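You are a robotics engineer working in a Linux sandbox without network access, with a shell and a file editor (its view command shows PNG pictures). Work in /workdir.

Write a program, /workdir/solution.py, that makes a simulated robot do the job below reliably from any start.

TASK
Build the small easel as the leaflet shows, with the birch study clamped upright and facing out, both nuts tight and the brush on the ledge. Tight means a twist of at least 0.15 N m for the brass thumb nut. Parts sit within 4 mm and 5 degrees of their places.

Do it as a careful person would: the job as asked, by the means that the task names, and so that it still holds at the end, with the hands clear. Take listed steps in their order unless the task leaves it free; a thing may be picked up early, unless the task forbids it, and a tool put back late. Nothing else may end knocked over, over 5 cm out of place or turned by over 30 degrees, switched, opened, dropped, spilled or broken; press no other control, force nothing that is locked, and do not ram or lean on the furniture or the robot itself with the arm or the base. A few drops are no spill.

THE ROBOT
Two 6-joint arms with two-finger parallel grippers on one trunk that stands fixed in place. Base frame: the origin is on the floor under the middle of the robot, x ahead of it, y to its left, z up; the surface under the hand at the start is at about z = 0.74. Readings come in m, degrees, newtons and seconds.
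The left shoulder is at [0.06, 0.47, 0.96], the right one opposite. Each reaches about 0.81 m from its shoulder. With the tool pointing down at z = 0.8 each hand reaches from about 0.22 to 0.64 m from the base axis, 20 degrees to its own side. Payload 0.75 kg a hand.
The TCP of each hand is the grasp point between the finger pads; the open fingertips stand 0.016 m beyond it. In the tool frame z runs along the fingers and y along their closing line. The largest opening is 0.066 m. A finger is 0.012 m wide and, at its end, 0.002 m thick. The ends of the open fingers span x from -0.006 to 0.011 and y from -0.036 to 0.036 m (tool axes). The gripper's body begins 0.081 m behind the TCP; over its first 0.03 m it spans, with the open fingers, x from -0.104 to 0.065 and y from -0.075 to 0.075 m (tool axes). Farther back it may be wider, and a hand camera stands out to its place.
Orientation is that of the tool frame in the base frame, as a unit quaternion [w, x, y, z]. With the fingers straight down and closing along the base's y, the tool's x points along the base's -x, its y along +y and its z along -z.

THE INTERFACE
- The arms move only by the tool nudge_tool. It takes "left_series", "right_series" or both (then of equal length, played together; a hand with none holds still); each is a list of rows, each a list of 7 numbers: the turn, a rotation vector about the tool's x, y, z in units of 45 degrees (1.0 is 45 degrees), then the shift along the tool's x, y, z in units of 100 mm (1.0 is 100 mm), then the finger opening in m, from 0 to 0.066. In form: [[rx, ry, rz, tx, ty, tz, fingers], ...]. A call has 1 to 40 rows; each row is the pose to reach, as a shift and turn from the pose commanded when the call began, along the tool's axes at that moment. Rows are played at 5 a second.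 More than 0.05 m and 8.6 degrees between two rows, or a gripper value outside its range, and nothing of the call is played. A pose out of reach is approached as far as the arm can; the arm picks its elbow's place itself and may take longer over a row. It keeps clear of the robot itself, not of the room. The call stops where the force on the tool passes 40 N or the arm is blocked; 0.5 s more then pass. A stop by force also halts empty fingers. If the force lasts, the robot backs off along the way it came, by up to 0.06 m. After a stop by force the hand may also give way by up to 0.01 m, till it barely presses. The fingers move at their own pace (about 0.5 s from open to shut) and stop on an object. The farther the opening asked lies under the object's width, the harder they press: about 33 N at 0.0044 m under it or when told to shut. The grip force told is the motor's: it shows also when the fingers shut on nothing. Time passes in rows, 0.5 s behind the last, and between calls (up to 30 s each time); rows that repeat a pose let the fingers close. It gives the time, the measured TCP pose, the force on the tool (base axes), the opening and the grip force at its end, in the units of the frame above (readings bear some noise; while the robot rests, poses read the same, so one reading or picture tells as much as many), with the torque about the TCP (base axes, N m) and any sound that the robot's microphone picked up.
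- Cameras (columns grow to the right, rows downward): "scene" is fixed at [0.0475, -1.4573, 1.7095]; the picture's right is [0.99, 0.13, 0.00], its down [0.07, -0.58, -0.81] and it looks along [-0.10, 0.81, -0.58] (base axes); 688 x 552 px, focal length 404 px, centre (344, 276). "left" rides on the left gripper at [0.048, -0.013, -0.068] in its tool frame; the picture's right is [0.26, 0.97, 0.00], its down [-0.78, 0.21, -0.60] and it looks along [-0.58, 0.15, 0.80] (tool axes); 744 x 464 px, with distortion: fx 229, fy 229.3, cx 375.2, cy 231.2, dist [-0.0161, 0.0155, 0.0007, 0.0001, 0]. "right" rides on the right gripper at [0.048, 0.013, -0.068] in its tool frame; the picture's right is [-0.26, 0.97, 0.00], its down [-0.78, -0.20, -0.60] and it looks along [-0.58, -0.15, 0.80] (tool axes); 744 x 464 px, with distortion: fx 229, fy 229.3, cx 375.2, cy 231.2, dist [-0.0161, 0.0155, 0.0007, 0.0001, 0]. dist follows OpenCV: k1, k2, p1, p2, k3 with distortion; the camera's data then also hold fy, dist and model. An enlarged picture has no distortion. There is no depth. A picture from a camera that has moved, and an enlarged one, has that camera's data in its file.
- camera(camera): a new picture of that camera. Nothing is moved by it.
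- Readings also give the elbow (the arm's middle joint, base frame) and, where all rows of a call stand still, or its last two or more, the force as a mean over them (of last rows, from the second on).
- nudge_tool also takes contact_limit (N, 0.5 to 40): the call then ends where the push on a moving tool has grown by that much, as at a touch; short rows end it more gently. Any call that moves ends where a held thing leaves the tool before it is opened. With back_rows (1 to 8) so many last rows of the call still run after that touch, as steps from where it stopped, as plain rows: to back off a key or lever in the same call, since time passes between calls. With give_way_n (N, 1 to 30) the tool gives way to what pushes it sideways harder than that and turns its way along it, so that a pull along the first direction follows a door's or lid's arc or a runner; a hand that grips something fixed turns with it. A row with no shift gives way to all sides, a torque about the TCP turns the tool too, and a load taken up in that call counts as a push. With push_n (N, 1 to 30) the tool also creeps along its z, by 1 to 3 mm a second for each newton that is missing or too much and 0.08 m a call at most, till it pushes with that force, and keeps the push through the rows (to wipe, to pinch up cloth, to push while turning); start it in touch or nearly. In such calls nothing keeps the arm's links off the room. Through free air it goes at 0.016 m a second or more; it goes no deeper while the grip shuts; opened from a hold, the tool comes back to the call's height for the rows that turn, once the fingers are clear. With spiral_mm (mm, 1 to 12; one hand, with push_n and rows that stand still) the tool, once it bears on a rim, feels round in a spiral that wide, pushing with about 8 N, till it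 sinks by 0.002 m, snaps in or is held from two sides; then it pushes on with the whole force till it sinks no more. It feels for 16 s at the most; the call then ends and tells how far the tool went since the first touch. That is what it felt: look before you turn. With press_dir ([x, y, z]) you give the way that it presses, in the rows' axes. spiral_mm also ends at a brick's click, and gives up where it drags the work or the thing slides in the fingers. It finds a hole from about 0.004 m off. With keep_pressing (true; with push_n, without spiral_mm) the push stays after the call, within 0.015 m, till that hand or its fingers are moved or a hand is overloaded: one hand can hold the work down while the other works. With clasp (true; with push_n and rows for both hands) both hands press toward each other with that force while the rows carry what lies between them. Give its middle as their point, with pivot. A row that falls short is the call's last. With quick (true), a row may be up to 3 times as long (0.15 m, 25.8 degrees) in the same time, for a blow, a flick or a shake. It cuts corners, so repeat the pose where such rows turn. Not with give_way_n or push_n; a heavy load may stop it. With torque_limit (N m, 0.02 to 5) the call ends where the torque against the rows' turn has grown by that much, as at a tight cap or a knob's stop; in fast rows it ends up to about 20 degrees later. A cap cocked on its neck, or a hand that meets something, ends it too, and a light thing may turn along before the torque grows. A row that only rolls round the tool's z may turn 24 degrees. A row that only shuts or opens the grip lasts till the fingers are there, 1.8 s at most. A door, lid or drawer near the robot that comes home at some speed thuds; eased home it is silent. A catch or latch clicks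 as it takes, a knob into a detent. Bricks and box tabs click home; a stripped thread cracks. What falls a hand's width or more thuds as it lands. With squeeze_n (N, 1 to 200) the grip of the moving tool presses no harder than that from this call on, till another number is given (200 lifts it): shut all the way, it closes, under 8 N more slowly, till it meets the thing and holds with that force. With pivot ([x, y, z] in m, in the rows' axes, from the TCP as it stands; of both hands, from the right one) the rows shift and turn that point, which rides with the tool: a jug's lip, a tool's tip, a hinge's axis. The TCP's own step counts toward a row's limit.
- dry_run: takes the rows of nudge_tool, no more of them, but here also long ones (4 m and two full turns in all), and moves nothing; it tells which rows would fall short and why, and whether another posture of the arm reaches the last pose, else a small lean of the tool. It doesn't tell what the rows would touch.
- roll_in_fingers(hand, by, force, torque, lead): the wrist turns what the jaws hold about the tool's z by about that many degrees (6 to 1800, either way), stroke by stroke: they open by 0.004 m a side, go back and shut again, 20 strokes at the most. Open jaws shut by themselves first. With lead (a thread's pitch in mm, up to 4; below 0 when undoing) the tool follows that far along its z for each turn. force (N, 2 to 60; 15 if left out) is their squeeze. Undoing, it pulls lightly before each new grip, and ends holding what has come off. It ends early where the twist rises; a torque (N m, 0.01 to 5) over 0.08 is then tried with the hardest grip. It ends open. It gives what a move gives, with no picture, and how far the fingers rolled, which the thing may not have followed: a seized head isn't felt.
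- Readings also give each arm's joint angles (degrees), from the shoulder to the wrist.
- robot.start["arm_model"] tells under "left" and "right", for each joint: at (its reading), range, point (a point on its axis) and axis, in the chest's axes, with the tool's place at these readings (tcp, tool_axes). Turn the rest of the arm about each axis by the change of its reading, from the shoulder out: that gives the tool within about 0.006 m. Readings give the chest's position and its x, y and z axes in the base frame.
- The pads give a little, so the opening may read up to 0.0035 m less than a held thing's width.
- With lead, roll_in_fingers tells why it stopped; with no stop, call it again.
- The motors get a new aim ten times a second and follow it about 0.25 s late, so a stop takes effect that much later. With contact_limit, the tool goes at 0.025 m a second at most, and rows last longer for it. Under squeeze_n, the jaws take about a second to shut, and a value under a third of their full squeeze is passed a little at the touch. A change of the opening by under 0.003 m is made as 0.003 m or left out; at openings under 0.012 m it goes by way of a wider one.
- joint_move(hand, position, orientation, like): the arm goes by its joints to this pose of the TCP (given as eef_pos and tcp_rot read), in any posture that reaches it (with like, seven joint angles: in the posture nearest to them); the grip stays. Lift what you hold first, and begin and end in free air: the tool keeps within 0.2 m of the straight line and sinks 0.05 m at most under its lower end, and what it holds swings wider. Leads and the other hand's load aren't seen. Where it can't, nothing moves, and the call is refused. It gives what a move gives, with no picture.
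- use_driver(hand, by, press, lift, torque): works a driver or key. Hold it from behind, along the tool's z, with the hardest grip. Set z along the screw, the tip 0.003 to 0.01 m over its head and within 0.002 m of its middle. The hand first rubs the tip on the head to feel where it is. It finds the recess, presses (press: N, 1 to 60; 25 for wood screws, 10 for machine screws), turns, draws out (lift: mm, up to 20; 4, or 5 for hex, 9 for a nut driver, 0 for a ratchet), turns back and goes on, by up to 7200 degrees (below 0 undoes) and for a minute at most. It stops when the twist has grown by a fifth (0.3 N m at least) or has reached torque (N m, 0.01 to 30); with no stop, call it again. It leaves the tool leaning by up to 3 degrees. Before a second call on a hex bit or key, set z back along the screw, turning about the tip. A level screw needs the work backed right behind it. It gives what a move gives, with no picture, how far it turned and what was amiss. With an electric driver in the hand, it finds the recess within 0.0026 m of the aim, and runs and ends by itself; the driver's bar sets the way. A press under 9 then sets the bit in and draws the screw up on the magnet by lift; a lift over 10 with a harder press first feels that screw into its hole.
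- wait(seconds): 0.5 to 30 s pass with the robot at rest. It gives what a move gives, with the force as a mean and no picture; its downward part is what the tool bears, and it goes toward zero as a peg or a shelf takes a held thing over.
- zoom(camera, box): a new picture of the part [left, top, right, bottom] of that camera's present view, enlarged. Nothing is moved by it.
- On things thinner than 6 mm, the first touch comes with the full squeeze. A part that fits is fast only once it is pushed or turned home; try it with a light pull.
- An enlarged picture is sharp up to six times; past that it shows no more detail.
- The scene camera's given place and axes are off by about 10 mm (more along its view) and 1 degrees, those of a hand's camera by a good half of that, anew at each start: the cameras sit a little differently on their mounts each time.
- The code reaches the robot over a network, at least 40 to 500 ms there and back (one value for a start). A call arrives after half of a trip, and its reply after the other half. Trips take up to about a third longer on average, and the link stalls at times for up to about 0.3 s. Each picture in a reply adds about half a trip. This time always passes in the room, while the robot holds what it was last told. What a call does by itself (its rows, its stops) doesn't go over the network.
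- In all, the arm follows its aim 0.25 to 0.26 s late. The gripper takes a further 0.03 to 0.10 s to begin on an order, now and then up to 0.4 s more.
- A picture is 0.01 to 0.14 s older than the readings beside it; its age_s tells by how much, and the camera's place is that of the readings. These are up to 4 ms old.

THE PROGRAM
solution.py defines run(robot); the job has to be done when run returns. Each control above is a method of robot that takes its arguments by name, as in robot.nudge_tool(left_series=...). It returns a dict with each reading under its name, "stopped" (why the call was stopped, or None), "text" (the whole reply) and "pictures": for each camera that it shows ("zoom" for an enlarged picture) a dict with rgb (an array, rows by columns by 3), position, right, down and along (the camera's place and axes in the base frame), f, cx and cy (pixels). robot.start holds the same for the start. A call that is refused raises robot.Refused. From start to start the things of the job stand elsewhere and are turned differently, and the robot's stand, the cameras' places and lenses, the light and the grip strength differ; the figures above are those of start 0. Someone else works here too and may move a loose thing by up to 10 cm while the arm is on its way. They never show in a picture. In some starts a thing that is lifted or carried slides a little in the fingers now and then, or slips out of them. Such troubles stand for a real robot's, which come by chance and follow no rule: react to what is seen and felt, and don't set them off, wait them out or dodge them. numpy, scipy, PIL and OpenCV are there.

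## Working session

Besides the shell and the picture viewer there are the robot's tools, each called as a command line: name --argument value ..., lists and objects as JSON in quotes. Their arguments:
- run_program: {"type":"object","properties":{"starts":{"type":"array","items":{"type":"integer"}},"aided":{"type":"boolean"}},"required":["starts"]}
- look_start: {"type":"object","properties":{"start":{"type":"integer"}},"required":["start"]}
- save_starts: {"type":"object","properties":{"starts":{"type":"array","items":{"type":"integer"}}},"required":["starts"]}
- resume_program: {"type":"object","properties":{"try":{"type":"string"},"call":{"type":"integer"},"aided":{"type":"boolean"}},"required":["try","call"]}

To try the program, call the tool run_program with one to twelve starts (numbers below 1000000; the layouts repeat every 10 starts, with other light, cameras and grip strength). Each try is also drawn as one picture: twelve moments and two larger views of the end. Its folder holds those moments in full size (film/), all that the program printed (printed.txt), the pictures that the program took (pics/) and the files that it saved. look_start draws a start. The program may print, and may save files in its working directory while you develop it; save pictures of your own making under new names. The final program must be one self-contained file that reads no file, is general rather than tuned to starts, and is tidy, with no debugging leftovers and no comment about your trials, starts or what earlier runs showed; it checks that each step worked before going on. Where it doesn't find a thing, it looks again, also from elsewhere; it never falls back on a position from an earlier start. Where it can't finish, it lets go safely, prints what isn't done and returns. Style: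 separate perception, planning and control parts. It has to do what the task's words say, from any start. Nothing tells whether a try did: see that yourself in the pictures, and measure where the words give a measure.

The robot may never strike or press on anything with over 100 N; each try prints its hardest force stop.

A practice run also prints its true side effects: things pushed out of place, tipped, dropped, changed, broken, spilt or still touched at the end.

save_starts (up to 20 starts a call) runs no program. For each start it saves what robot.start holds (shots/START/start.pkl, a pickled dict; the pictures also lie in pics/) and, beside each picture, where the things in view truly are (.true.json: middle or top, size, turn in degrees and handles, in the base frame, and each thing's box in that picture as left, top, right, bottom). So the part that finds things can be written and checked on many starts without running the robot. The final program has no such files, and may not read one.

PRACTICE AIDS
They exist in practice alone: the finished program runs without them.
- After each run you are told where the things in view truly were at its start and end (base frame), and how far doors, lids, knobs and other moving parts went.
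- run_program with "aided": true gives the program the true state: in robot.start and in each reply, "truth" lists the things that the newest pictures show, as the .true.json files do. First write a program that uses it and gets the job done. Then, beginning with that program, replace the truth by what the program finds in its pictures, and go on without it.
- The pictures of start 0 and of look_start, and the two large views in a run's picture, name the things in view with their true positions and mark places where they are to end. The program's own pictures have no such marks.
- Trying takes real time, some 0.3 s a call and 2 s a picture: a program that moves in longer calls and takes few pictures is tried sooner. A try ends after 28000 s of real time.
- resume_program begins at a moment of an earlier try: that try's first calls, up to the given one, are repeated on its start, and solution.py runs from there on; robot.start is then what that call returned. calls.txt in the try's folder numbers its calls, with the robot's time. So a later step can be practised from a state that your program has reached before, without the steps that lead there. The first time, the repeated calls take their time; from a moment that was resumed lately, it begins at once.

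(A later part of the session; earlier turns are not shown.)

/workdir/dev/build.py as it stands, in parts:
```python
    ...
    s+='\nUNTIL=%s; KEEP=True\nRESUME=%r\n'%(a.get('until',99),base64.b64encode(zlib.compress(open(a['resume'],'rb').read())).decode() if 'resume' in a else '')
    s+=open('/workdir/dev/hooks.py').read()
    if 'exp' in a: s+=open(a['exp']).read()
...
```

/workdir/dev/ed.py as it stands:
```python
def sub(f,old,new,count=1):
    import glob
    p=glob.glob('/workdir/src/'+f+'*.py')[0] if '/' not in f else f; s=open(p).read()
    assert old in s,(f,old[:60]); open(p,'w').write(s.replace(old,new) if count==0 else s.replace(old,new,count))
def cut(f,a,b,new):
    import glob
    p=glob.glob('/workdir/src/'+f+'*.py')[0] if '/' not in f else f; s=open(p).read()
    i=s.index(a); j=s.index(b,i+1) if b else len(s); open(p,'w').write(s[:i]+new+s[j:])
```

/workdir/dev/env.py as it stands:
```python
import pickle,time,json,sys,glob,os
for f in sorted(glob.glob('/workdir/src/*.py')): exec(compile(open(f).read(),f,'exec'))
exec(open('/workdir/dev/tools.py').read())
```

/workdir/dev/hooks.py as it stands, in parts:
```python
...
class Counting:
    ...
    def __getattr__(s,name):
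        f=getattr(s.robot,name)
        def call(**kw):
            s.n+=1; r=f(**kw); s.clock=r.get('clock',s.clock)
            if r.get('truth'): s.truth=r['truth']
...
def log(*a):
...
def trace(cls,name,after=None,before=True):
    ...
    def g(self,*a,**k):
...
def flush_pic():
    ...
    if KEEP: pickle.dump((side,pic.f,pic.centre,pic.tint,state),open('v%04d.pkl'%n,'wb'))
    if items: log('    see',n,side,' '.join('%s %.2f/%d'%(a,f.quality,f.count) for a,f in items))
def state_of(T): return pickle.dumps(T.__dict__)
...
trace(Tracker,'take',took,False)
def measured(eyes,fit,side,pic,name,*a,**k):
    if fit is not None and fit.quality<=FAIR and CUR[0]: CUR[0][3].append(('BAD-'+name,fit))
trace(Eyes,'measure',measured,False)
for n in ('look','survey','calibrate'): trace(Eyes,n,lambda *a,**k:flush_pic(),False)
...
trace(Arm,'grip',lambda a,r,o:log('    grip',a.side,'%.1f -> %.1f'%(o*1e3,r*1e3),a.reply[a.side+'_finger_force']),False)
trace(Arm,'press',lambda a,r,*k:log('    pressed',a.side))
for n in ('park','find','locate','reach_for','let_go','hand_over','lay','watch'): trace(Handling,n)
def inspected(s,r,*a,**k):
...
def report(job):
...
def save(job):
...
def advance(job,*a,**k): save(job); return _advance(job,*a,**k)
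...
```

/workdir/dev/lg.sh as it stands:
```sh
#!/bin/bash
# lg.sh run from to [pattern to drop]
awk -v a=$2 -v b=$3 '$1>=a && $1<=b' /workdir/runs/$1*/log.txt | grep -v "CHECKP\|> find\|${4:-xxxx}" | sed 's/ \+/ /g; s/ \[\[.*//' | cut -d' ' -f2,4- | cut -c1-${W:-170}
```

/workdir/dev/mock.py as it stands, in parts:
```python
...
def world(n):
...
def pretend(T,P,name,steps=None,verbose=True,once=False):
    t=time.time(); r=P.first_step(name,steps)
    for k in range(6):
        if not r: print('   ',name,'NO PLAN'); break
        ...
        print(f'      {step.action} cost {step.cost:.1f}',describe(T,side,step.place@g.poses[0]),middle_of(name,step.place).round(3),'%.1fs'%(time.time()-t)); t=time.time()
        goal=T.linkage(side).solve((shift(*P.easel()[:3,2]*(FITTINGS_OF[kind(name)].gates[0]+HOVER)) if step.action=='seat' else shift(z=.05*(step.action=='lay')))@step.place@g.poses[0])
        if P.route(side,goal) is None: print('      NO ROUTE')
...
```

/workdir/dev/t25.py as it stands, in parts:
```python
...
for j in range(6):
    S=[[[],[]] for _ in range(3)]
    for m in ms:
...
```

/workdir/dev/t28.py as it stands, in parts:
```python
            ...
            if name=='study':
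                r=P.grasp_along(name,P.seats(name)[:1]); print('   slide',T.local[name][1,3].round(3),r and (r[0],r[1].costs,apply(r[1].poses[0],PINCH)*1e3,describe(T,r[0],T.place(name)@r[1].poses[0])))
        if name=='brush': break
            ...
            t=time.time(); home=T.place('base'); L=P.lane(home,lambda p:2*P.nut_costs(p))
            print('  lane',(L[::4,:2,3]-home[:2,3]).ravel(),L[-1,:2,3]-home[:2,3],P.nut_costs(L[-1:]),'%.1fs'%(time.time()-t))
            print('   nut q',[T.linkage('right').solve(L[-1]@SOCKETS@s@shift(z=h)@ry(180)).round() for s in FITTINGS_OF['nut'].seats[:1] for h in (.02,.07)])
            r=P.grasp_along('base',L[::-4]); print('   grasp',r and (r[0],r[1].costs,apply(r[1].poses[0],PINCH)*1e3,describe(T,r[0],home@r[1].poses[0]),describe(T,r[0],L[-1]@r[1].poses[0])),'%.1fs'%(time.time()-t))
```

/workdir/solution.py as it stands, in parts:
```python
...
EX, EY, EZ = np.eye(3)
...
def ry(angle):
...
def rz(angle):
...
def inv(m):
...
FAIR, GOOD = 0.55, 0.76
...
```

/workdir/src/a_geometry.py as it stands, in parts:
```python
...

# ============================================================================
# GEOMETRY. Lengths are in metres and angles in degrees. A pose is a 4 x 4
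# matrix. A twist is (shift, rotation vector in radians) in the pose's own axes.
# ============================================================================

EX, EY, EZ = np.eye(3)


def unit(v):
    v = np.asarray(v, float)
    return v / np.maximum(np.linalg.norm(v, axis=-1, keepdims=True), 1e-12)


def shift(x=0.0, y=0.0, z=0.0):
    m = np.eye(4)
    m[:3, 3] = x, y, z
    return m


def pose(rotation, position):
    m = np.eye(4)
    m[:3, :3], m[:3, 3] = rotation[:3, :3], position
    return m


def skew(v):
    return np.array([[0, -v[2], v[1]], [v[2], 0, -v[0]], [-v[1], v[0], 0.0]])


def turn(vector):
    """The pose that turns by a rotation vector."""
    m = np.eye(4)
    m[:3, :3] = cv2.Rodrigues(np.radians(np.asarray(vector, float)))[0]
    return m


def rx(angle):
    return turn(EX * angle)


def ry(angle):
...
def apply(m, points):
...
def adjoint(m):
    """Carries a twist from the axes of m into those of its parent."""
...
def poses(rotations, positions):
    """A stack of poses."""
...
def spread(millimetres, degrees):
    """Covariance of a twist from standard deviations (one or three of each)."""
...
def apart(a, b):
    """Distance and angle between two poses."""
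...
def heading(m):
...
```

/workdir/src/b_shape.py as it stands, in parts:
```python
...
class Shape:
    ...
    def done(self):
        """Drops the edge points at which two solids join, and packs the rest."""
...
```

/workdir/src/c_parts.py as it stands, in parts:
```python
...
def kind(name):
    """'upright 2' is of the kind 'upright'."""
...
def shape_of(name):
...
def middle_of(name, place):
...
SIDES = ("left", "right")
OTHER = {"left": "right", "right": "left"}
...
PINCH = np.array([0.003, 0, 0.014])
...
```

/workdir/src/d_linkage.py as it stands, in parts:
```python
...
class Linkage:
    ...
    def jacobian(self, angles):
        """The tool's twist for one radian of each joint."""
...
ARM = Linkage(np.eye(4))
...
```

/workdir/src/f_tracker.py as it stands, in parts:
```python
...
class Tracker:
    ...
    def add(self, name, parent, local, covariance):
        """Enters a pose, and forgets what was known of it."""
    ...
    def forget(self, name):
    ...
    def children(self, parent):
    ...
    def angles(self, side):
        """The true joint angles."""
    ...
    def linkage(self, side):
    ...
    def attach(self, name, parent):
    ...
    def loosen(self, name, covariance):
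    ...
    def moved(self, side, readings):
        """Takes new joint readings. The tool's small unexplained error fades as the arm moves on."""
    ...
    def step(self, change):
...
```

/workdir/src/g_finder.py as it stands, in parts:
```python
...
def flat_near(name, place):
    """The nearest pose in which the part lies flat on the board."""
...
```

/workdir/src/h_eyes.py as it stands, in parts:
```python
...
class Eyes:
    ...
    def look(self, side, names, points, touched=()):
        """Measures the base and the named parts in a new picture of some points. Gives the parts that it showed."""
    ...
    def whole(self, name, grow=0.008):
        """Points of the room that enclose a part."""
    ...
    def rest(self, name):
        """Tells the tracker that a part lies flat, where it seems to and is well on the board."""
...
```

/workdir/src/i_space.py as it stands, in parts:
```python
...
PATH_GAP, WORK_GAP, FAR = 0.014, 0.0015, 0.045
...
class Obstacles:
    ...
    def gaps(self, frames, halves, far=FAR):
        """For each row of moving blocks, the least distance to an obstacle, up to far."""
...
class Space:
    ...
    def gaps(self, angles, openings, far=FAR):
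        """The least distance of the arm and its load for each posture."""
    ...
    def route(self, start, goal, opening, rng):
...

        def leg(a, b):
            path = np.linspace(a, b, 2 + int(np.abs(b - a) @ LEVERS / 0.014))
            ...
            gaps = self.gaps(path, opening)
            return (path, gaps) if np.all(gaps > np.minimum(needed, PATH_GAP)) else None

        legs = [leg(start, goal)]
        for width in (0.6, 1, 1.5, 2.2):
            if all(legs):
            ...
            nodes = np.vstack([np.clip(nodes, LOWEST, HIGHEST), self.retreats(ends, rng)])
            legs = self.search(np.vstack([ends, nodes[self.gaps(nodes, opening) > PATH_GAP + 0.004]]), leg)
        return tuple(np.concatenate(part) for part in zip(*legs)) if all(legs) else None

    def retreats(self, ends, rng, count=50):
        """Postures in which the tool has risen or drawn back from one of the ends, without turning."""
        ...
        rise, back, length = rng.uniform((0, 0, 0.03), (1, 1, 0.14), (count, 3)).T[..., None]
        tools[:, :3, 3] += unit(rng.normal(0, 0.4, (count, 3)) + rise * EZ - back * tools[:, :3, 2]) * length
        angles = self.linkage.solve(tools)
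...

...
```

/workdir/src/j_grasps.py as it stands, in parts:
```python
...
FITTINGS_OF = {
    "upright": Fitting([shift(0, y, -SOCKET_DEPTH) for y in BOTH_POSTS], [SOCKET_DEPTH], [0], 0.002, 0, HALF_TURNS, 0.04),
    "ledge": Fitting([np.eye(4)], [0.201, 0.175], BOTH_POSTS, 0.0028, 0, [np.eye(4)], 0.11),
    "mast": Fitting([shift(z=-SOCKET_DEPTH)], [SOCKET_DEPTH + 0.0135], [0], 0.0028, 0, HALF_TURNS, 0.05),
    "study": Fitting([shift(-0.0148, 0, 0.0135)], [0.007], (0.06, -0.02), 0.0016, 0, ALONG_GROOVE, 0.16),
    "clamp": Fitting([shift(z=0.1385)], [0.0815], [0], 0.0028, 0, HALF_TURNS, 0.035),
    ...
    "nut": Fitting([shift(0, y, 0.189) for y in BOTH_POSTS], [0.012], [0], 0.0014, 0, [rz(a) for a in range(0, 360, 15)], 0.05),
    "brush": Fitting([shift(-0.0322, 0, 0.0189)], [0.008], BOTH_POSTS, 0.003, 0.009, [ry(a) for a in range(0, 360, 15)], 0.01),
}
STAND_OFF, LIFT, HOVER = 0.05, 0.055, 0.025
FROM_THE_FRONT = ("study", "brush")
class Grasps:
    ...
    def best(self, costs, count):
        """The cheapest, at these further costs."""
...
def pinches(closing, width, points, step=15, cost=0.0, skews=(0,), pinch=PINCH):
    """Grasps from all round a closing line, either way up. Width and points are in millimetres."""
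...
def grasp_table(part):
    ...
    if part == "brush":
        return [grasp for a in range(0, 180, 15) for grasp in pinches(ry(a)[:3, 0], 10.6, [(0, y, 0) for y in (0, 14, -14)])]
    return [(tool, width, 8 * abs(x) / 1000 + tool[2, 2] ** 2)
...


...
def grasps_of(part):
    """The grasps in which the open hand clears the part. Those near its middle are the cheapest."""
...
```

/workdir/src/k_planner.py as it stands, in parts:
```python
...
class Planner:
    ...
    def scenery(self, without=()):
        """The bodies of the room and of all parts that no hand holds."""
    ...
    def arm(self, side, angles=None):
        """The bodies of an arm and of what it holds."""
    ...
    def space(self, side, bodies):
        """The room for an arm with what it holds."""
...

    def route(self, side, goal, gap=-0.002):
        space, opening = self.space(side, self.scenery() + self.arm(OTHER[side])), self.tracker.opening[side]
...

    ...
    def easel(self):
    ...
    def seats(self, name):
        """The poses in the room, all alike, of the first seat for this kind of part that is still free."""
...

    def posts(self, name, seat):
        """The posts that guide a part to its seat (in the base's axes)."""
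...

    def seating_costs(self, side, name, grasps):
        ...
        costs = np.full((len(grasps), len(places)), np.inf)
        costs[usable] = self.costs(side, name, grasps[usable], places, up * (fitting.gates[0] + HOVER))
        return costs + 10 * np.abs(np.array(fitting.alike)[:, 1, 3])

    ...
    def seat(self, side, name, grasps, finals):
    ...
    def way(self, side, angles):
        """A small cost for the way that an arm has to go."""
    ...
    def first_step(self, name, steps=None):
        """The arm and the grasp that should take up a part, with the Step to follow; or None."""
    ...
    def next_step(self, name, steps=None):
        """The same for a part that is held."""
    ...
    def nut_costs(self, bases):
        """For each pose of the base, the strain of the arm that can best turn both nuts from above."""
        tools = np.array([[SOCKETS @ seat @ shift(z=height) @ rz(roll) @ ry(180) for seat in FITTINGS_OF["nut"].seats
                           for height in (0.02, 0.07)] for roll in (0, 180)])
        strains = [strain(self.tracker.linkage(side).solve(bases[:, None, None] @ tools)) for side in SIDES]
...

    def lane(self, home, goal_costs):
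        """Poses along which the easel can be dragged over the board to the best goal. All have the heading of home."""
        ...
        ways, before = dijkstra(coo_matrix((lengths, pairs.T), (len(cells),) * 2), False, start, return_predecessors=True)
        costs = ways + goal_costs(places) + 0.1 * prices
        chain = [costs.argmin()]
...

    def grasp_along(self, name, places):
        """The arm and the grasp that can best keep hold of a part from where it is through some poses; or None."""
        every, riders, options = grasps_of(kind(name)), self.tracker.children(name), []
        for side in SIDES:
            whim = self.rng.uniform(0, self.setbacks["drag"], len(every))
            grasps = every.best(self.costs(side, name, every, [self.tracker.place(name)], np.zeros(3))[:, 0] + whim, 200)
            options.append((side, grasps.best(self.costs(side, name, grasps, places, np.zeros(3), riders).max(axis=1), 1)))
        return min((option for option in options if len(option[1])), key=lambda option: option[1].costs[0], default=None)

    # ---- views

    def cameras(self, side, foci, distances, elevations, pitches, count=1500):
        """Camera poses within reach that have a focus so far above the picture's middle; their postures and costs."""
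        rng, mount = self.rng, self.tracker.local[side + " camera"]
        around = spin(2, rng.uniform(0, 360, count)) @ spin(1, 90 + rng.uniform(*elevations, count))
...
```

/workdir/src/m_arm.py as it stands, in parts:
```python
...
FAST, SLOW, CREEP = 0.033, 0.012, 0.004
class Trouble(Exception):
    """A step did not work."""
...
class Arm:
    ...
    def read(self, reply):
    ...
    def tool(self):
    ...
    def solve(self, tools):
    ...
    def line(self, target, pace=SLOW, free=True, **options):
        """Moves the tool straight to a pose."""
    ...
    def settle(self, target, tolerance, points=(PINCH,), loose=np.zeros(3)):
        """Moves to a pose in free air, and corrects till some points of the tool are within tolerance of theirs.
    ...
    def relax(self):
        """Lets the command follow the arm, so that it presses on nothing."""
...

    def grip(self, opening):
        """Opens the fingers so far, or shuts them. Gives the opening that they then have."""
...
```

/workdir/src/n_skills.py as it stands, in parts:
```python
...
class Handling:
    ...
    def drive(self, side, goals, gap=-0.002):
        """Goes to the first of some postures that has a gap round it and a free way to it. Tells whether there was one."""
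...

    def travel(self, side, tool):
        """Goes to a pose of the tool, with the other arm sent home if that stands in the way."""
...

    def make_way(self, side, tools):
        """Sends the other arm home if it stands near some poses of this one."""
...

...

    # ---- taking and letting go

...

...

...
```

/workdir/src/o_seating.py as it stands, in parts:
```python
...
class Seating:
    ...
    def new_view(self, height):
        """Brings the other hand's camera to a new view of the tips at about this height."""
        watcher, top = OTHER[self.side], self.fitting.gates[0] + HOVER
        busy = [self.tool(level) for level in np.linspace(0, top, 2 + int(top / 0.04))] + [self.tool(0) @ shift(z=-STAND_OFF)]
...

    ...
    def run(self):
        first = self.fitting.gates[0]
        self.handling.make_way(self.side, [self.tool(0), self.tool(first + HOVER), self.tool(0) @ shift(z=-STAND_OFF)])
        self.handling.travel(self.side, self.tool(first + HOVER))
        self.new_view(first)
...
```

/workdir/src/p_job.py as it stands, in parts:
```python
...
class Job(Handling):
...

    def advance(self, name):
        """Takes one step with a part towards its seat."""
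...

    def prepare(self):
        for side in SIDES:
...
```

```bash
cd /workdir; cat > /tmp/p3.py <<'EOF'
exec(open('/workdir/dev/ed.py').read())
sub('j_','''BOTH_POSTS, 0.003, 0.009, [ry(a) for a in range(0, 360, 15)]''','''BOTH_POSTS, 0.003, 0.016, [ry(a) for a in range(0, 360, 10)]''')
sub('j_','''for a in range(0, 180, 15) for grasp in pinches(ry(a)[:3, 0], 10.6, [(0, y, 0) for y in (0, 14, -14)])]''',
'''for a in range(0, 180, 30) for grasp in pinches(ry(a)[:3, 0], 10.6, [(0, 0, 0)], pinch=PINCH - 0.0015 * EZ)]''')
sub('k_','for height in (0.02, 0.07)]','for height in (0.01, 0.055)]')
sub('k_','costs = ways + goal_costs(places) + 0.1 * prices','costs = 3 * ways + goal_costs(places) + 0.1 * prices')
cut('k_','    def grasp_along','    # ---- views','''    def grasp_along(self, name, places):
        """The arm and the grasp that can drag a part through the most of some poses, and through how many; or None."""
        every, riders, options = grasps_of(kind(name)), self.tracker.children(name), []
        for side in SIDES:
            whim = self.rng.uniform(0, self.setbacks["drag"], len(every))
            grasps = every.best(self.costs(side, name, every, [self.tracker.place(name)], np.zeros(3))[:, 0] + whim, 3000 // len(places))
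            costs = np.maximum.accumulate(self.costs(side, name, grasps, places, np.zeros(3), riders), axis=1) + grasps.costs[:, None]
            costs += np.linspace(6, 0, len(places)) - 1.5 * (np.arange(len(places)) == len(places) - 1)
            if np.isfinite(costs).any():
                index, last = np.unravel_index(costs.argmin(), costs.shape)
                options.append((costs[index, last], side, grasps[index], last + 1))
        return min(options, key=lambda option: option[0])[1:] if options else None

''')
sub('k_','''    def posts(self, name, seat):''','''    def approach(self, name):
        """From where a part comes to its seat, as a shift in the room."""
        fitting = FITTINGS_OF[kind(name)]
        return shift(*self.easel()[:3, :3] @ (-0.02 * (name in FROM_THE_FRONT), 0, fitting.gates[0] + fitting.drop + HOVER))

    def posts(self, name, seat):''')
s=open('/workdir/dev/mock.py').read()
s=s.replace("(shift(*P.easel()[:3,2]*(FITTINGS_OF[kind(name)].gates[0]+HOVER)) if","(P.approach(name) if").replace('range(6)','range(3)')
open('/workdir/dev/mock.py','w').write(s)
s=open('/workdir/dev/t28.py').read()
s=s.replace("print('  lane',(L[::4,:2,3]-home[:2,3]).ravel(),","print('  lane',len(L),").replace("for h in (.02,.07)","for h in (.02,)").replace("L[::-4]","L[::-3][::-1]").replace("print('   grasp',r and (r[0],","print('   grasp',len(L[::-3]),r and (r[0],r[2],").replace("P.seats(name)[:1]","P.seats(name)[:1]")
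open('/workdir/dev/t28.py','w').write(s)
EOF
python /tmp/p3.py; python dev/t28.py 0136 study,brush,drag
```

```text
layout 0 (0.507, -0.12) []
  study: right picks at [  0. -30.  70.] az 90 pitch 70 q [ -1  52  52  21  77 -95]
      seat cost 1.9 az 117 pitch 67 q [ 21  33  77  24  74 -74] [ 0.482 -0.19   0.871] 0.6s
   slide -0.07 ('right', array([1.309]), array([  0. , -83.5,  63. ]), 'az 90 pitch 0 q [  -2   46  101   88   91 -136]')
  lane 26 [-0.096 -0.228] [0.054] 0.0s
   nut q [array([25., 18., 79.,  5., 94., 25.])]
   grasp 9 ('right', np.int64(8), array([1.229]), array([-72., 107.,  13.]), 'az 0 pitch 50 q [ 62  51  74 -51  47  96]', 'az 0 pitch 50 q [ 58  23 138 -97  33 150]') 0.1s
  brush: right picks at [ 0.   0.  -1.5] az -90 pitch 90 q [ 51  36  94   0  50 -39]
      seat cost 0.9 az -0 pitch 41 q [ 57  34 103 -77  40  28] [ 0.454 -0.118  0.818] 0.3s
layout 1 (0.457, -0.07) ['nut 2']
  study: right picks at [  0. -30.  70.] az 90 pitch 50 q [-3 45 75 43 70 68]
      seat cost 1.9 az 103 pitch 49 q [22 26 98 49 60 89] [ 0.432 -0.14   0.871] 0.4s
   slide -0.07 ('right', array([1.31]), array([  0. , -83.5,  63. ]), 'az 90 pitch 0 q [   5   41  113   95   88 -144]')
  lane 27 [-0.072 -0.228] [0.043] 0.0s
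   nut q [array([33., 18., 78.,  6., 93., 33.])]
   grasp 9 ('right', np.int64(7), array([1.325]), array([-72., 107.,  13.]), 'az 0 pitch 50 q [ 69  56  64 -48  55  96]', 'az 0 pitch 50 q [ 67  26 131 -83  37 142]') 0.1s
  brush: right picks at [ 0.   0.  -1.5] az -90 pitch 90 q [ 60  37  91   0  52 -30]
      seat cost 0.9 az -0 pitch 41 q [ 66  36  97 -70  47  27] [ 0.404 -0.068  0.818] 0.4s
layout 3 (0.507, -0.02) []
  study: right picks at [  0. -30.  70.] az 90 pitch 60 q [  6  54  51  31  74 -92]
      seat cost 1.9 az 108 pitch 58 q [ 28  39  69  34  69 -70] [ 0.482 -0.09   0.871] 0.3s
      NO ROUTE
   slide -0.07 ('right', array([1.309]), array([  0. , -83.5,  63. ]), 'az 90 pitch 0 q [  11   47   99   99   84 -135]')
  lane 28 [-0.108 -0.24 ] [0.167] 0.0s
   nut q [array([36., 25., 67.,  6., 97., 36.])]
   grasp 10 ('right', np.int64(7), array([1.229]), array([ -72., -107.,   13.]), 'az 0 pitch 50 q [ 55  37 104 -69  34 113]', 'az 0 pitch 50 q [-9223372036854775808 -9223372036854775808 -9223372036854775808 -9223372036854775808 -9223372036854775808 -9223372036854775808]') 0.1s
  brush: right picks at [ 0.   0.  -1.5] az -90 pitch 90 q [ 58  49  67   0  64 -32]
      seat cost 0.9 az -0 pitch 41 q [ 63  47  77 -62  50  13] [ 0.454 -0.019  0.818] 0.4s
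layout 6 (0.557, -0.02) []
  study: right picks at [  0. -30. 112.] az 77 pitch 39 q [   1   58   45   53   71 -100]
      seat cost 3.6 az 86 pitch 41 q [ 23  37  73  53  57 -82] [ 0.532 -0.08   0.871] 0.5s
      NO ROUTE
   slide -0.06 ('right', array([1.613]), array([  0. , -83.5,  63. ]), 'az 85 pitch 1 q [  12   50   89  102   79 -130]')
  lane 29 [-0.114 -0.246] [0.653] 0.0s
   nut q [array([ 32.,  33.,  54.,   6., 102.,  33.])]
   grasp 10 ('right', np.int64(9), array([1.383]), array([ -72., -107.,   13.]), 'az 0 pitch 60 q [  47   41   91  -41   34 -101]', 'az 0 pitch 60 q [  26   15  148 -129   16  -27]') 0.1s
  brush: right picks at [ 0.   0.  -1.5] az -90 pitch 90 q [ 54  56  54   0  70 -36]
      seat cost 1.0 az -0 pitch 41 q [ 58  51  68 -59  48   5] [ 0.504 -0.019  0.818] 0.3s<string>:22: RuntimeWarning: invalid value encountered in cast
```

```bash
cd /workdir; cat > dev/t29.py <<'EOF'
exec(open('dev/env.py').read()); exec(open('dev/mock.py').read()); np.set_printoptions(precision=4)
for n in (3,6):
    T=world(n); P=Planner(T)
    for name in ('upright 1','upright 2','ledge','mast'): T.add(name,'base',inv(T.place('base'))@P.seats(name)[0],spread(.1,.1))
    name='study'; side,g,step=P.first_step(name); tool=T.place(name)@g.poses[0]
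    T.moved(side,T.linkage(side).solve(shift(z=LIFT)@tool)); T.add(name,side,inv(g.poses[0]),spread(.1,.1)); T.opening[side]=g.widths[0]
    goal=T.linkage(side).solve(P.approach(name)@step.place@g.poses[0]); S=P.space(side,P.scenery()+P.arm(OTHER[side]))
    print(S.gaps(np.linspace(T.angles(side),goal,12),.012))
    for d in ((0,0,0),(-.02,0,0),(0,0,.02),(0,-.02,0),(-.02,-.02,0),(-.04,-.04,0),(0,-.06,0),(-.02,-.1,.03)):
        print(d,S.gaps(T.linkage(side).solve(shift(*d)@P.approach(name)@step.place@g.poses[0])[None],.012),end='; ')
    print()
EOF
python dev/t29.py
```

```text
[ 0.027   0.0307  0.0345  0.0381  0.0417  0.0431  0.0296  0.0152  0.0001 -0.0157  0.0018  0.0157]
(0, 0, 0) [0.0157]; (-0.02, 0, 0) [0.0194]; (0, 0, 0.02) [0.0162]; (0, -0.02, 0) [0.0208]; (-0.02, -0.02, 0) [0.0212]; (-0.04, -0.04, 0) [0.0253]; (0, -0.06, 0) [0.0208]; (-0.02, -0.1, 0.03) [0.045]; 
[ 0.027   0.0313  0.0354  0.0394  0.0419  0.0427  0.0324  0.0177  0.0022 -0.0141  0.0011  0.0142]
(0, 0, 0) [0.0142]; (-0.02, 0, 0) [0.0212]; (0, 0, 0.02) [0.0198]; (0, -0.02, 0) [0.0208]; (-0.02, -0.02, 0) [0.0212]; (-0.04, -0.04, 0) [0.0253]; (0, -0.06, 0) [0.0208]; (-0.02, -0.1, 0.03) [0.045]; 
```

```bash
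cd /workdir; cat > /tmp/p4.py <<'EOF'
exec(open('/workdir/dev/ed.py').read())
sub('i_','''        def leg(a, b):''','''        def leg(gap, a, b):''')
sub('i_','np.minimum(needed, PATH_GAP)) else None','np.minimum(needed, gap)) else None')
sub('i_','''        legs = [leg(start, goal)]
        for width in (0.6, 1, 1.5, 2.2):''','''        legs = [leg(PATH_GAP, start, goal)]
        for width, gap in zip((0.6, 1, 1.5, 1, 2.2), PATH_GAP * np.array([1, 1, 1, 0.6, 0.6])):''')
sub('i_','> PATH_GAP + 0.004]]), leg)','> gap + 0.005]]), functools.partial(leg, gap))')
sub('i_','def retreats(self, ends, rng, count=50):','def retreats(self, ends, rng, count=70):')
sub('i_','rng.normal(0, 0.4, (count, 3))','rng.normal(0, 0.6, (count, 3))')
sub('k_','''        return shift(*self.easel()[:3, :3] @ (-0.02 * (name in FROM_THE_FRONT), 0, fitting.gates[0] + fitting.drop + HOVER))''',
'''        aside = np.array([-0.03, 0, 0.01]) * (name in FROM_THE_FRONT)
        return shift(*self.easel()[:3, :3] @ (aside + EZ * (fitting.gates[0] + fitting.drop + HOVER)))''')
sub('k_','up * (fitting.gates[0] + HOVER))','self.approach(name)[:3, 3] - up * fitting.drop)')

# ---------------- skills
cut('n_','    def travel(self','    def make_way','''    def travel(self, side, tools):
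        """Goes to the first of some poses of the tool that it can, with an idle other arm sent home if that stands in the way."""
        goals, idle = self.arms[side].solve(np.array(tools)), not self.tracker.held(OTHER[side])
        if not (self.drive(side, goals) or idle and self.park(OTHER[side]) and self.drive(side, goals)):
            raise Trouble(f"the {side} arm has no free way")

''')
cut('n_','    # ---- taking and letting go',None,'''    def check_hold(self, side, name):
        """Measures a held part, with the other hand's camera if its own does not show it."""
        other, middle = OTHER[side], middle_of(name, self.tracker.place(name))
        if not (self.sight(side, name) or self.watch(other, middle, [name], distances=(0.18, 0.33)) and self.sight(other, name)):
            raise Trouble(f"the {name} is not seen in the fingers")

    # ---- taking and letting go

    def reach_for(self, side, name, grasp):
        """Brings the open fingers round a part, measuring it on the way."""
        tracker, arm, planned, opening = self.tracker, self.arms[side], self.tracker.place(name), grasp.openings[0]
        parent = tracker.parent[name]

        def target(back):
            return tracker.place(name) @ grasp.poses[0] @ shift(z=-back)

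        def look_from(back):
            arm.settle(target(back), 0.004 if back > 0.03 else 0.002)
            if not self.sight(side, name) and parent == "room" and back > 0.03:
                self.locate(name)
                raise Trouble(f"the {name} does not show from the hand")
            if np.linalg.norm(apply(tracker.place(name) - planned, grasp.poses[0][:3, 3])) > (0.015 if parent == "room" else 0.03):
                raise Trouble(f"the {name} has moved")

        if parent not in SIDES:
            self.make_way(side, [target(0), target(STAND_OFF), shift(z=LIFT) @ target(0)])
        if arm.fingers > opening + 0.003:
            arm.grip(opening)
        backs = STAND_OFF + 0.0175 * np.arange(4)
        gaps = self.planner.gaps(side, arm.solve(np.array([target(back) for back in backs])), opening)
        usable = backs[np.minimum.accumulate(gaps) > min(gaps[0] - 0.001, 0.006)]
        self.travel(side, [target(back) for back in (usable[::-1] if gaps[0] < PATH_GAP or parent in SIDES else usable)][:2])
        arm.grip(opening)
        look_from(float(np.linalg.norm((arm.tool() - target(0))[:3, 3])))
        if np.linalg.norm((arm.tool() - target(0))[:3, 3]) > STAND_OFF + 0.025:
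            look_from(STAND_OFF)
        arm.settle(target(STAND_OFF), 0.004, loose=target(0)[:3, 2])
        look_from(0.02)
        if arm.settle(target(0.02), 0.002) > 0.005 or arm.settle(target(0), 0.0015) > 0.004:
            self.let_go(side, opening)
            raise Trouble(f"the fingers do not get round the {name}")

    def close_on(self, side, name, grasp):
        self.reach_for(side, name, grasp)
        if not -0.0045 < self.arms[side].grip(0) - grasp.widths[0] < 0.003:
            self.let_go(side, grasp.openings[0])
            raise Trouble(f"the fingers did not close on the {name}")

    def take(self, side, name, grasp):
        self.close_on(side, name, grasp)
        carry = adjoint(grasp.poses[0] @ shift(*PINCH))
        self.tracker.add(name, side, inv(grasp.poses[0]), carry @ spread((2, 0.7, 2), (2.5, 3, 1.5)) @ carry.T)

    def let_go(self, side, opening=None):
        """Opens the fingers and draws them back. What they held stays where it is."""
        tracker, arm, name = self.tracker, self.arms[side], self.tracker.held(side)
        if arm.fingers == 0:
            arm.relax()
        if name:
            tracker.attach(name, "room")
        arm.grip(opening or tracker.opening[side] + 0.012)
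        arm.line(arm.tool() @ shift(z=-STAND_OFF), free=False)

    def pick_up(self, side, name, grasp):
        """Lifts a part, and sets it down again if it does not come up as it should."""
        arm = self.arms[side]
        self.take(side, name, grasp)
        below = arm.tool()
        try:
            if not arm.line(shift(z=LIFT) @ below):
                raise Trouble(f"the {name} did not come up")
            self.check_hold(side, name)
            if apart(inv(self.tracker.local[name]), grasp.poses[0])[1] > 20:
                raise Trouble(f"the {name} has swung in the fingers")
        except Trouble:
            if arm.holds():
                arm.line(below, CREEP, free=False)
                self.let_go(side)
            self.tracker.forget(name)
            raise

    def hand_over(self, side, name, step):
        self.travel(side, [step.place @ inv(self.tracker.local[name])])
        self.sight(side, name)
        self.take(OTHER[side], name, step.grasp)
        self.let_go(side)
        self.check_hold(OTHER[side], name)

    def lay(self, side, name, step):
        tracker, arm = self.tracker, self.arms[side]

        def target(height):
            return shift(z=height) @ step.place @ inv(tracker.local[name])

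        self.make_way(side, [target(0), target(LIFT), target(0) @ shift(z=-STAND_OFF)])
        self.travel(side, [target(LIFT)])
        self.eyes.look(side, ["board", name], self.eyes.whole(name, 0.1), [name])
        arm.settle(target(0.012), 0.002)
        self.sight(side, name)
        arm.line(target(-0.003), CREEP, free=False)
        self.let_go(side)
        tracker.add(name, "room", flat_near(name, tracker.place(name)), shape_of(name).spread(2, 2))
        if not self.sight(side, name):
            self.locate(name)
        self.eyes.rest(name)


''')
sub('k_','''    def route(self, side, goal, gap=-0.002):''','''    def gaps(self, side, postures, opening):
        """The room round an arm in some postures; none where they are out of reach."""
        gaps, within = np.full(len(postures), -FAR), np.isfinite(postures).all(axis=1)
        gaps[within] = self.space(side, self.scenery() + self.arm(OTHER[side])).gaps(postures[within], opening)
        return gaps

    def route(self, side, goal, gap=-0.002):''')
sub('m_','''    def grip(self, opening):''','''    def holds(self):
        """Waits for the fingers, and tells whether they are shut on something."""
        self.read(self.robot.wait(seconds=0.6))
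        return self.fingers == 0 and self.tracker.opening[self.side] > 0.003

    def grip(self, opening):''')
sub('o_','''        self.handling.travel(self.side, self.tool(first + HOVER))''','''        self.handling.travel(self.side, [self.planner.approach(self.name) @ self.tool(0)])''')
sub('o_','''        first = self.fitting.gates[0]
''','''        first = self.fitting.gates[0] + self.fitting.drop
''')
sub('o_','OTHER[self.side], self.fitting.gates[0] + HOVER','OTHER[self.side], self.fitting.gates[0] + self.fitting.drop + HOVER')
open('/workdir/src/oa_dragging.py','w').write('''# ============================================================================
# CONTROL 4: dragging a part that stays on what bears it
# ============================================================================


class Dragging:
    """Pulls a pinched part along in short stages. It learns how hard the part drags, since the soft arm gives way to that."""

    def __init__(self, handling, side, name, friction):
        self.handling, self.tracker, self.side, self.name = handling, handling.tracker, side, name
        self.arm, self.friction = handling.arms[side], friction
        self.first = self.arm.tool()

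    def pinch(self):
        return apply(self.arm.tool(), PINCH)

    def pull(self, step, yaw=0.0):
        """Shifts the pinch by a level step, and turns the hand about the vertical."""
        tracker, arm, before, turned = self.tracker, self.arm, self.pinch(), heading(self.arm.tool() @ inv(self.first))
        rotation, goal = rz(turned + yaw) @ self.first, np.r_[(before + step)[:2], apply(self.first, PINCH)[2]]
        direction = unit(step)
        if not arm.line(pose(rotation, goal) @ shift(*-PINCH), 1.5 * CREEP, free=False, force=self.friction * direction):
            raise Trouble(f"the {self.name} is stuck")
        give = np.radians(arm.give(tracker.angles(self.side), direction)) @ (arm.tool()[:3, :3] @ ARM.jacobian(tracker.angles(self.side))[:3]).T
        self.friction = np.clip(self.friction + 0.6 * ((goal - self.pinch()) @ direction) / (give @ direction), 0, 10)
        went = shift(*((self.pinch() - before) * [1, 1, 0]))
        went = went @ shift(*before) @ rz(0.7 * (heading(arm.tool() @ inv(self.first)) - turned)) @ shift(*-before)
        tracker.local[self.name] = inv(tracker.place(tracker.parent[self.name])) @ went @ tracker.place(self.name)
        carry = adjoint(inv(tracker.place(self.name)) @ shift(*self.pinch()))
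        tracker.loosen(self.name, carry @ spread((1, 1, 0.4), (0.3, 0.3, 0.7 + 50 * np.linalg.norm(step))) @ carry.T)
        self.inspect()

    def inspect(self):
        eyes, seen = self.handling.eyes, set()
        for side in (OTHER[self.side], self.side):
            seen |= eyes.look(side, [self.name], eyes.whole(self.name, 0.02), {self.name} - seen)
        if self.name not in seen:
            raise Trouble(f"the {self.name} is out of sight")

    def towards(self, goal):
        """One stage towards a pose of the part."""
        place = self.tracker.place(self.name)
        yaw = np.clip(heading(goal @ inv(place)), -6, 6)
        wrist = heading(self.arm.tool() @ inv(self.first))
        self.pull((apply(goal @ inv(place), self.pinch()) - self.pinch()) * [1, 1, 0], np.clip(wrist + yaw, -20, 20) - wrist)


''')
cut('p_','    def advance(self','    def prepare(self','''    def advance(self, name, steps=None):
        """Takes one step with a part towards its seat."""
        self.find(["base", name])
        held = self.tracker.parent[name] in SIDES
        plan = self.planner.next_step(name, steps) if held else self.planner.first_step(name, steps)
        if not plan:
            raise Trouble(f"there is no way to handle the {name}")
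        side, grasp, step = plan
        with self.attempt(step.action if held else "pick up"):
            if held:
                {"seat": self.seat, "hand over": self.hand_over, "lay": self.lay}[step.action](side, name, step)
            else:
                self.pick_up(side, name, grasp)

    @contextlib.contextmanager
    def attempt(self, action):
        """Tells the planner whether an action worked."""
        self.planner.setbacks[action] += 1
        yield
        self.planner.setbacks.clear()

    def recover(self):
        for side in SIDES:
            name = self.tracker.held(side)
            if name and not self.arms[side].holds():
                self.tracker.forget(name)

    def persist(self, what, done, step, tries=14):
        for _ in range(tries):
            if done():
                return
            try:
                step()
            except Trouble as trouble:
                print("Trying again:", trouble)
                self.recover()
        if not done():
            raise Trouble(what)

    def fit(self, name):
        self.persist(f"the {name} is not fitted", lambda: self.tracker.parent.get(name) == "base", lambda: self.advance(name))

    def drag(self, name, places, friction):
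        """Drags a part through as many of some poses as one grasp allows. Gives the Dragging, with the part still pinched."""
        plan = self.planner.grasp_along(name, places)
        if not plan:
            raise Trouble(f"there is no way to drag the {name}")
        side, grasp, count = plan
        middle = places[count // 2]
        busy = [place @ grasp.poses[0] for place in places[:count:3]]
        self.watch(OTHER[side], middle_of(name, middle), [name], busy, distances=(0.25, 0.45), elevations=(25, 70))
        self.close_on(side, name, grasp)
        dragging = Dragging(self, side, name, friction)
        for place in places[count - 1::-3][::-1]:
            dragging.towards(place)
        return dragging

''')
s=open('/workdir/dev/hooks.py').read()
s=s.replace("        f=getattr(s.robot,name)\n","        f=getattr(s.robot,name)\n        if name=='Refused': return f\n")
s=s.replace("trace(Arm,'press',lambda a,r,*k:log('    pressed',a.side))\n","trace(Arm,'resume')\ntrace(Dragging,'pull',lambda d,r,*a,**k:log('  * drag',d.name,d.tracker.local[d.name][:3,3]*1e3,'yaw %.1f wrist %.1f'%(heading(d.tracker.local[d.name]),heading(d.arm.tool()@inv(d.first))),'friction %.1f'%d.friction),False)\n")
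s=s.replace("def measured(eyes,fit,side,pic,name,*a,**k):\n    if fit is not None and fit.quality<=FAIR and CUR[0]: CUR[0][3].append(('BAD-'+name,fit))\n",
"LAST=[None]\ntrace(Eyes,'fit',lambda e,f,*a,**k:LAST.__setitem__(0,f if LAST[0] is None or (f and f.quality>LAST[0].quality) else LAST[0]),False)\ndef measured(eyes,ok,side,pic,name,*a,**k):\n    if ok is not None and not ok and CUR[0]: CUR[0][3].append(('BAD-'+name,LAST[0]))\n    LAST[0]=None\n")
s=s.replace("'%s %.2f/%d'%(a,f.quality,f.count)","'%s %.2f/%d%s'%(a,f.quality,f.count,'/s%.2f'%f.support if f.support<.25 else '')")
open('/workdir/dev/hooks.py','w').write(s)
EOF
python /tmp/p4.py; ls src; python dev/t28.py 36 study,rail 2>&1 | cut -c1-150
```

```text
a_geometry.py
b_shape.py
c_parts.py
d_linkage.py
e_edges.py
f_tracker.py
g_finder.py
h_eyes.py
i_space.py
j_grasps.py
k_planner.py
m_arm.py
n_skills.py
o_seating.py
oa_dragging.py
p_job.py
layout 3 (0.507, -0.02) []
  study: right picks at [  0. -30.  70.] az 90 pitch 60 q [  6  54  51  31  74 -92]
      seat cost 1.9 az 108 pitch 58 q [ 28  39  69  34  69 -70] [ 0.482 -0.09   0.871] 0.8s
   slide -0.07 ('right', array([1.309]), array([  0. , -83.5,  63. ]), 'az 90 pitch 0 q [  11   47   99   99   84 -135]')
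  rail: left picks at [ 0.  25.   7.5] az -1 pitch 90 q [-23  30 106   0  44 -22]
      hand over cost 1.3 az -30 pitch 70 q [-66  10  80  12  74  15] [0.293 0.037 1.05 ] 0.7s
         to [  0.  -25.    7.5]
      seat cost 0.0 az 90 pitch 0 q [ 25  44  79 104  69  65] [ 0.516 -0.02   0.972] 0.1s
layout 6 (0.557, -0.02) []
  study: right picks at [  0. -30. 112.] az 77 pitch 39 q [   1   58   45   53   71 -100]
      seat cost 3.6 az 86 pitch 41 q [ 23  37  73  53  57 -82] [ 0.532 -0.08   0.871] 0.6s
      NO ROUTE
   slide -0.06 ('right', array([1.613]), array([  0. , -83.5,  63. ]), 'az 85 pitch 1 q [  12   50   89  102   79 -130]')
  rail: left picks at [0.  0.  7.5] az 177 pitch 90 q [-14  48  71   0  61 -11]
      hand over cost 1.4 az -41 pitch 33 q [-69  -4 110  50  31 -11] [0.314 0.051 1.065] 0.3s
         to [ 0.  50.   7.5]
      seat cost 0.1 az 92 pitch 10 q [ 20  49  61  87  70 -96] [ 0.566 -0.02   0.972] 0.0s
```

```bash
cd /workdir; cat > dev/e10.py <<'EOF'
def experiment(job):
    T,P=job.tracker,job.planner
    job.fit('rail'); report(job); save(job)
    T.add('home','base',np.eye(4),spread(.01,.01)); T.attach('home','room')
    for k in range(3):
        L=P.lane(T.place('home'),lambda p:2*P.nut_costs(p)); log('lane',len(L),(L[-1]-T.place('home'))[:2,3]*1e3,P.nut_costs(L[-1:]),P.nut_costs(T.place('base')[None]))
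        if len(L)<4: break
        d=job.drag('base',L[1:],4.0); job.let_go(d.side); job.sight(d.side,'base'); save(job)
    for s in SIDES:
        for n in T.children('base'): job.sight(s,n)
    report(job)
EOF
python dev/build.py resume=runs/018_start4/ck0297.pkl exp=dev/e10.py; sed -n 295,299p runs/018_start4/calls.txt | cut -c1-150
```

```text
2558 lines
295 442.6 s nudge_tool
296 442.7 s zoom
297 443.0 s zoom
298 445.0 s nudge_tool
299 454.5 s nudge_tool
```

resume_program --try "018_start4" --call 297

```text
start 4: the program ran to its end; ended at 526 s after 52 calls; force stops 0; side effects: none; picture: runs/019_start4/film.png
truly, at the start (base frame, m): easel upright middle [0.475, 0.151, 0.759], turned -92.0 degrees; easel upright middle [0.485, 0.209, 0.759], turned -88.0 degrees; easel mast middle [0.465, 0.257, 0.759], turned -89.0 degrees; easel ledge middle [0.337, -0.31, 0.761], turned -93.0 degrees; birch study middle [0.625, -0.275, 0.813], turned -90.0 degrees; easel clamp block middle [0.572, -0.311, 0.763], turned 15.0 degrees; easel head rail middle [0.443, 0.327, 0.758], turned 178.0 degrees; sable brush middle [0.345, -0.02, 0.765], turned -106.0 degrees; brass thumb nut middle [0.634, 0.204, 0.759], turned -67.0 degrees; brass thumb nut middle [0.661, 0.132, 0.759], turned 148.0 degrees; easel base middle [0.507, -0.02, 0.774], turned -90.0 degrees; easel work board middle [0.49, -0.02, 0.759], turned -90.0 degrees; folded painting t-shirt middle [0.47, 0.515, 0.771], turned -89.0 degrees; folded painting t-shirt middle [0.48, 0.519, 0.75], turned -91.0 degrees
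truly, at the end (base frame, m): easel upright middle [0.501, -0.09, 0.878], turned -90.0 degrees; easel upright middle [0.5, 0.05, 0.878], turned -90.0 degrees; easel mast middle [0.503, -0.02, 0.887], turned -90.0 degrees; easel ledge middle [0.471, -0.02, 0.807], turned -90.0 degrees; birch study middle [0.485, -0.02, 0.872], turned -90.0 degrees; easel clamp block middle [0.513, -0.02, 0.934], turned -90.0 degrees; easel head rail middle [0.522, -0.02, 0.972], turned -90.0 degrees; sable brush middle [0.345, -0.02, 0.765], turned -102.0 degrees; brass thumb nut middle [0.634, 0.204, 0.759], turned -67.0 degrees; brass thumb nut middle [0.661, 0.132, 0.759], turned 148.0 degrees; easel base middle [0.507, -0.02, 0.774], turned -90.0 degrees; easel work board middle [0.49, -0.02, 0.759], turned -90.0 degrees; folded painting t-shirt middle [0.47, 0.515, 0.771], turned -89.0 degrees; easel leaflet middle [0.857, -0.085, 0.873], turned -102.0 degrees; folded painting t-shirt middle [0.48, 0.519, 0.75], turned -91.0 degrees; blue ringed brush middle [0.67, -0.462, 0.761], turned -90.0 degrees
Not done: the right arm has no free way
calls 349 clock 526.1 real 128 cpu 21
```

```bash
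cd /workdir; W=190 dev/lg.sh 019 297 400
```

```text
297 PLAN rail [left,pinch[ 0. 25. 7.5] z[ 0. -0. -1.] y[-1. -0. 0.],hand over 1.0] [ -51. 37. 68. -62. 59. -123.]
297 > reach_for left rail pinch[ 0. 25. 7.5] z[ 0. -0. -1.] y[-1. -0. 0.]
298 grip left 43.0 -> 42.8 0.1
299 move left 310mm err [0.9 1.4 0.1] 0.4deg F [ 5. -2.1 -2. ] w 42.8
299 grip left 43.0 -> 42.8 0.1
300 see 300 left rail 0.94/250
301 move left 29mm err [ 0.4 -0.1 0.5] 0.1deg F [ 0.7 -0.3 1.9] w 42.8
302 see 302 left rail 0.94/239
303 move left 20mm err [0.5 0.1 0.2] 0.1deg F [ 0.7 -0.7 1.4] w 42.8
304 grip left 0.0 -> 28.8 33.5
305 move left 55mm err [-0.6 0.7 -0.2] 0.2deg F [-1.1 -0.3 -2.5] w 28.8
306 see 306 left rail 0.96/203
306 PLAN rail [left,pinch[ 0. 25.6 7.7] z[-0. 0. -1.] y[-1. 0. 0.],hand over 0.7] [-22. 24. 72. -35. 69. -90.]
306 > hand_over left rail hand over 0.7
307 move left 256mm err [-0.2 0. 0.1] 0.3deg F [ 0.5 0.1 -2.4] w 28.8
308 see 308 left base 0.92/138 rail 0.90/202
308 > reach_for right rail pinch[ 0. -25. 7.5] z[0. 1. 0.2] y[1. 0. 0.]
309 grip right 43.0 -> 42.8 0.0
310 move right 119mm err [ 0.6 -0.2 -0.6] 0.3deg F [1.4 0.5 2.1] w 42.8
310 grip right 43.0 -> 42.8 0.2
311 see 311 right rail 0.57/78
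312 move right 52mm err [0.9 0.2 0.3] 0.4deg F [-4.8 -4.7 -0.8] w 42.8
313 see 313 right rail 0.63/131/s0.16
314 move right 31mm err [-0.1 -0.2 1. ] 0.2deg F [-5.4 -6.2 -1.1] w 42.8
315 see 315 right base 0.92/148 rail 0.70/188
316 move right 2mm err [-0.6 0.9 0.5] 0.2deg F [-0.9 0. -2.9] w 42.8
317 move right 19mm err [ 0.1 -0.5 1.3] 0.2deg F [-6.8 -5.4 -1.2] w 42.8
318 grip right 0.0 -> 28.8 32.7
318 > let_go left
320 grip left 40.8 -> 41.0 0.1
321 move left 50mm contact err [-0.6 -0.4 -1.5] 0.2deg F [ 0.6 0.4 -2.2] w 41.0
322 see 322 right base 1.00/15 rail 0.70/190
322 PLAN rail [right,pinch[ 0.1 -25.6 8.4] z[-0. 1. 0.2] y[1. 0. 0.],seat 0.1] [ 26. 47. 81. 115. 76. 57.]
323 move right 165mm err [ 0.5 0.6 -1.5] 0.3deg F [0.2 0.1 1.6] w 28.8
323 > watch left [ 0.5 -0. 1. ] [rail,upright 1,upright 2]
324 move left 90mm err [-0.8 0.5 0. ] 0.2deg F [ 5.4 -2.4 -0.3] w 41.0
325 see 325 right upright 2 0.74/28 rail 0.71/180
326 see 326 left base 0.83/107 upright 1 0.73/52 upright 2 0.66/56 rail 0.86/256
326 * rail offs [ 0.1 -0.6 66.5 -1.2 -0.6 67.8] turn [-0.5 -0.2 -0.4] doubt 0.59 pinch [ 0.1 -25.5 8.4] z [-0.1 56.4 10.2]
326 > line_up 0.0500
327 move right 17mm err [ 0.6 -0.9 -1.7] 0.3deg F [-1.9 -0.8 0.7] w 28.8
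328 move right 2mm err [ 0.2 -0.5 -1.2] 0.3deg F [ 0.8 -0.2 -3.8] w 28.8
329 move right 1mm err [ 1.1 -0.3 1.5] 0.3deg F [-0.9 -0.6 -1.9] w 28.8
330 move right 2mm err [0.6 0. 1.2] 0.1deg F [ 4.4 1.5 -3.6] w 28.8
331 see 331 right upright 2 0.73/25 rail 0.69/181
332 see 332 left base 0.94/67 upright 1 0.77/69 upright 2 0.68/59 rail 0.79/322
332 * rail offs [-0.1 0.2 51.4 0.4 0.2 51.2] turn [0.1 0.1 0.3] doubt 0.49 pinch [ 0.1 -25.5 8.4] z [-0. 56.4 10.2]
332 > lower 0.0370
333 move right 14mm contact err [0.1 0.5 0.9] 0.1deg F [1. 0.4 0.6] w 28.8
334 see 334 right upright 2 0.83/16 rail 0.72/180
335 see 335 left base 0.93/64 upright 1 0.77/51 upright 2 0.72/37 rail 0.79/288
335 * rail offs [ 0. 0.6 37.9 0.1 0.6 37.6] turn [0.1 0. 0.1] doubt 0.60 pinch [ 0.1 -25.5 8.4] z [-0.1 56.4 10.1]
335 > lower 0.0180
336 move right 20mm contact err [0.2 0.5 2.2] 0.2deg F [ 0.8 -0.4 1.3] w 28.8
337 see 337 right upright 2 0.78/23 rail 0.72/157
338 see 338 left base 0.90/62 upright 1 0.84/35 upright 2 0.62/15 rail 0.75/251
338 * rail offs [-0.1 0.6 20.5 -0.5 0.6 20. ] turn [ 0.2 -0.1 -0.1] doubt 0.86 pinch [ 0.2 -25.5 8.4] z [ 0. 56.4 10.1]
338 > lower -0.0030
339 move right 23mm contact err [0.7 0.2 3.5] 0.8deg F [ 0.7 -0.2 3.6] w 28.8
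340 see 340 right BAD-base 0.55/12 upright 2 0.73/45 rail 0.67/153
341 see 341 left base 0.94/98 upright 1 0.73/40 BAD-upright 2 0.53/14 rail 0.74/251
341 * rail offs [0.4 0.1 2.1 0.1 0.1 0.5] turn [ 0.7 -0.2 -0.1] doubt 0.58 pinch [ 0.1 -25.4 8.2] z [-0. 56.4 10.1]
341 > let_go right
343 grip right 40.8 -> 41.0 0.0
344 move right 50mm contact err [0.8 0.9 0.6] 0.3deg F [ 5.1 2.5 -3.3] w 41.0
345 see 345 left base 0.92/84 rail 0.75/367
346 see 346 right base 0.95/45 rail 0.68/106
346 = study [1.1 0.2 1.1] [0. 1.5 0. ]
346 = mast [0.2 0.4 0.5] [0.1 1.4 0. ]
346 = upright 1 [-0.5 -0.3 0.7] [-0.1 1.4 0.2]
346 = upright 2 [-1.4 0.3 0.7] [0.2 1.7 0.2]
346 = rail [5.4 0.2 0.6] [ 0. 0.8 -0.4]
346 = clamp [ 4. 0.2 -0.8] [0.1 4.6 0.1]
346 = ledge [ 0.4 -0.6 0.7] [-0. -0.2 0.1]
346 lane 29 [-105.1 -241.3] [0.1] [inf]
346 > watch left [ 0.5 -0.1 0.8] [base]
347 move left 191mm err [-0.3 -0.2 -0.8] 0.2deg F [-1.5 3.7 0.3] w 41.0
347 > reach_for right base pinch[ -72. -107. 13.] z[ 0.6 0. -0.8] y[0. 1. 0.]
348 grip right 37.0 -> 36.7 0.0
348 > park left
349 move left 459mm err [ 0. -1. 0.7] 0.5deg F [ 2.8 -0.7 1.5] w 41.0
349 TROUBLE the right arm has no free way
349 END base room [503. -13.2 774.3] 0.7
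349 END board room [485.6 -13.7 759.5] 0.5
349 END study base [480.3 -13.4 871.9] 0.8
349 END mast base [498.6 -13.1 887.1] 0.3
349 END upright 1 base [495.2 56.4 878. ] 0.8
349 END upright 2 base [496.5 -83.5 877.9] -0.2
349 END rail base [517.2 -12.9 972.3] 0.3
349 END clamp base [508.9 -13.1 934.4] 0.9
349 END brush room [339.2 -20.7 764.1] 0.6
349 END nut 1 room [654.8 139.9 758. ] -6.2
349 END nut 2 room [626.9 211.7 756.4] -4.5
349 END ledge base [466.4 -14.3 807.2] 0.8
```

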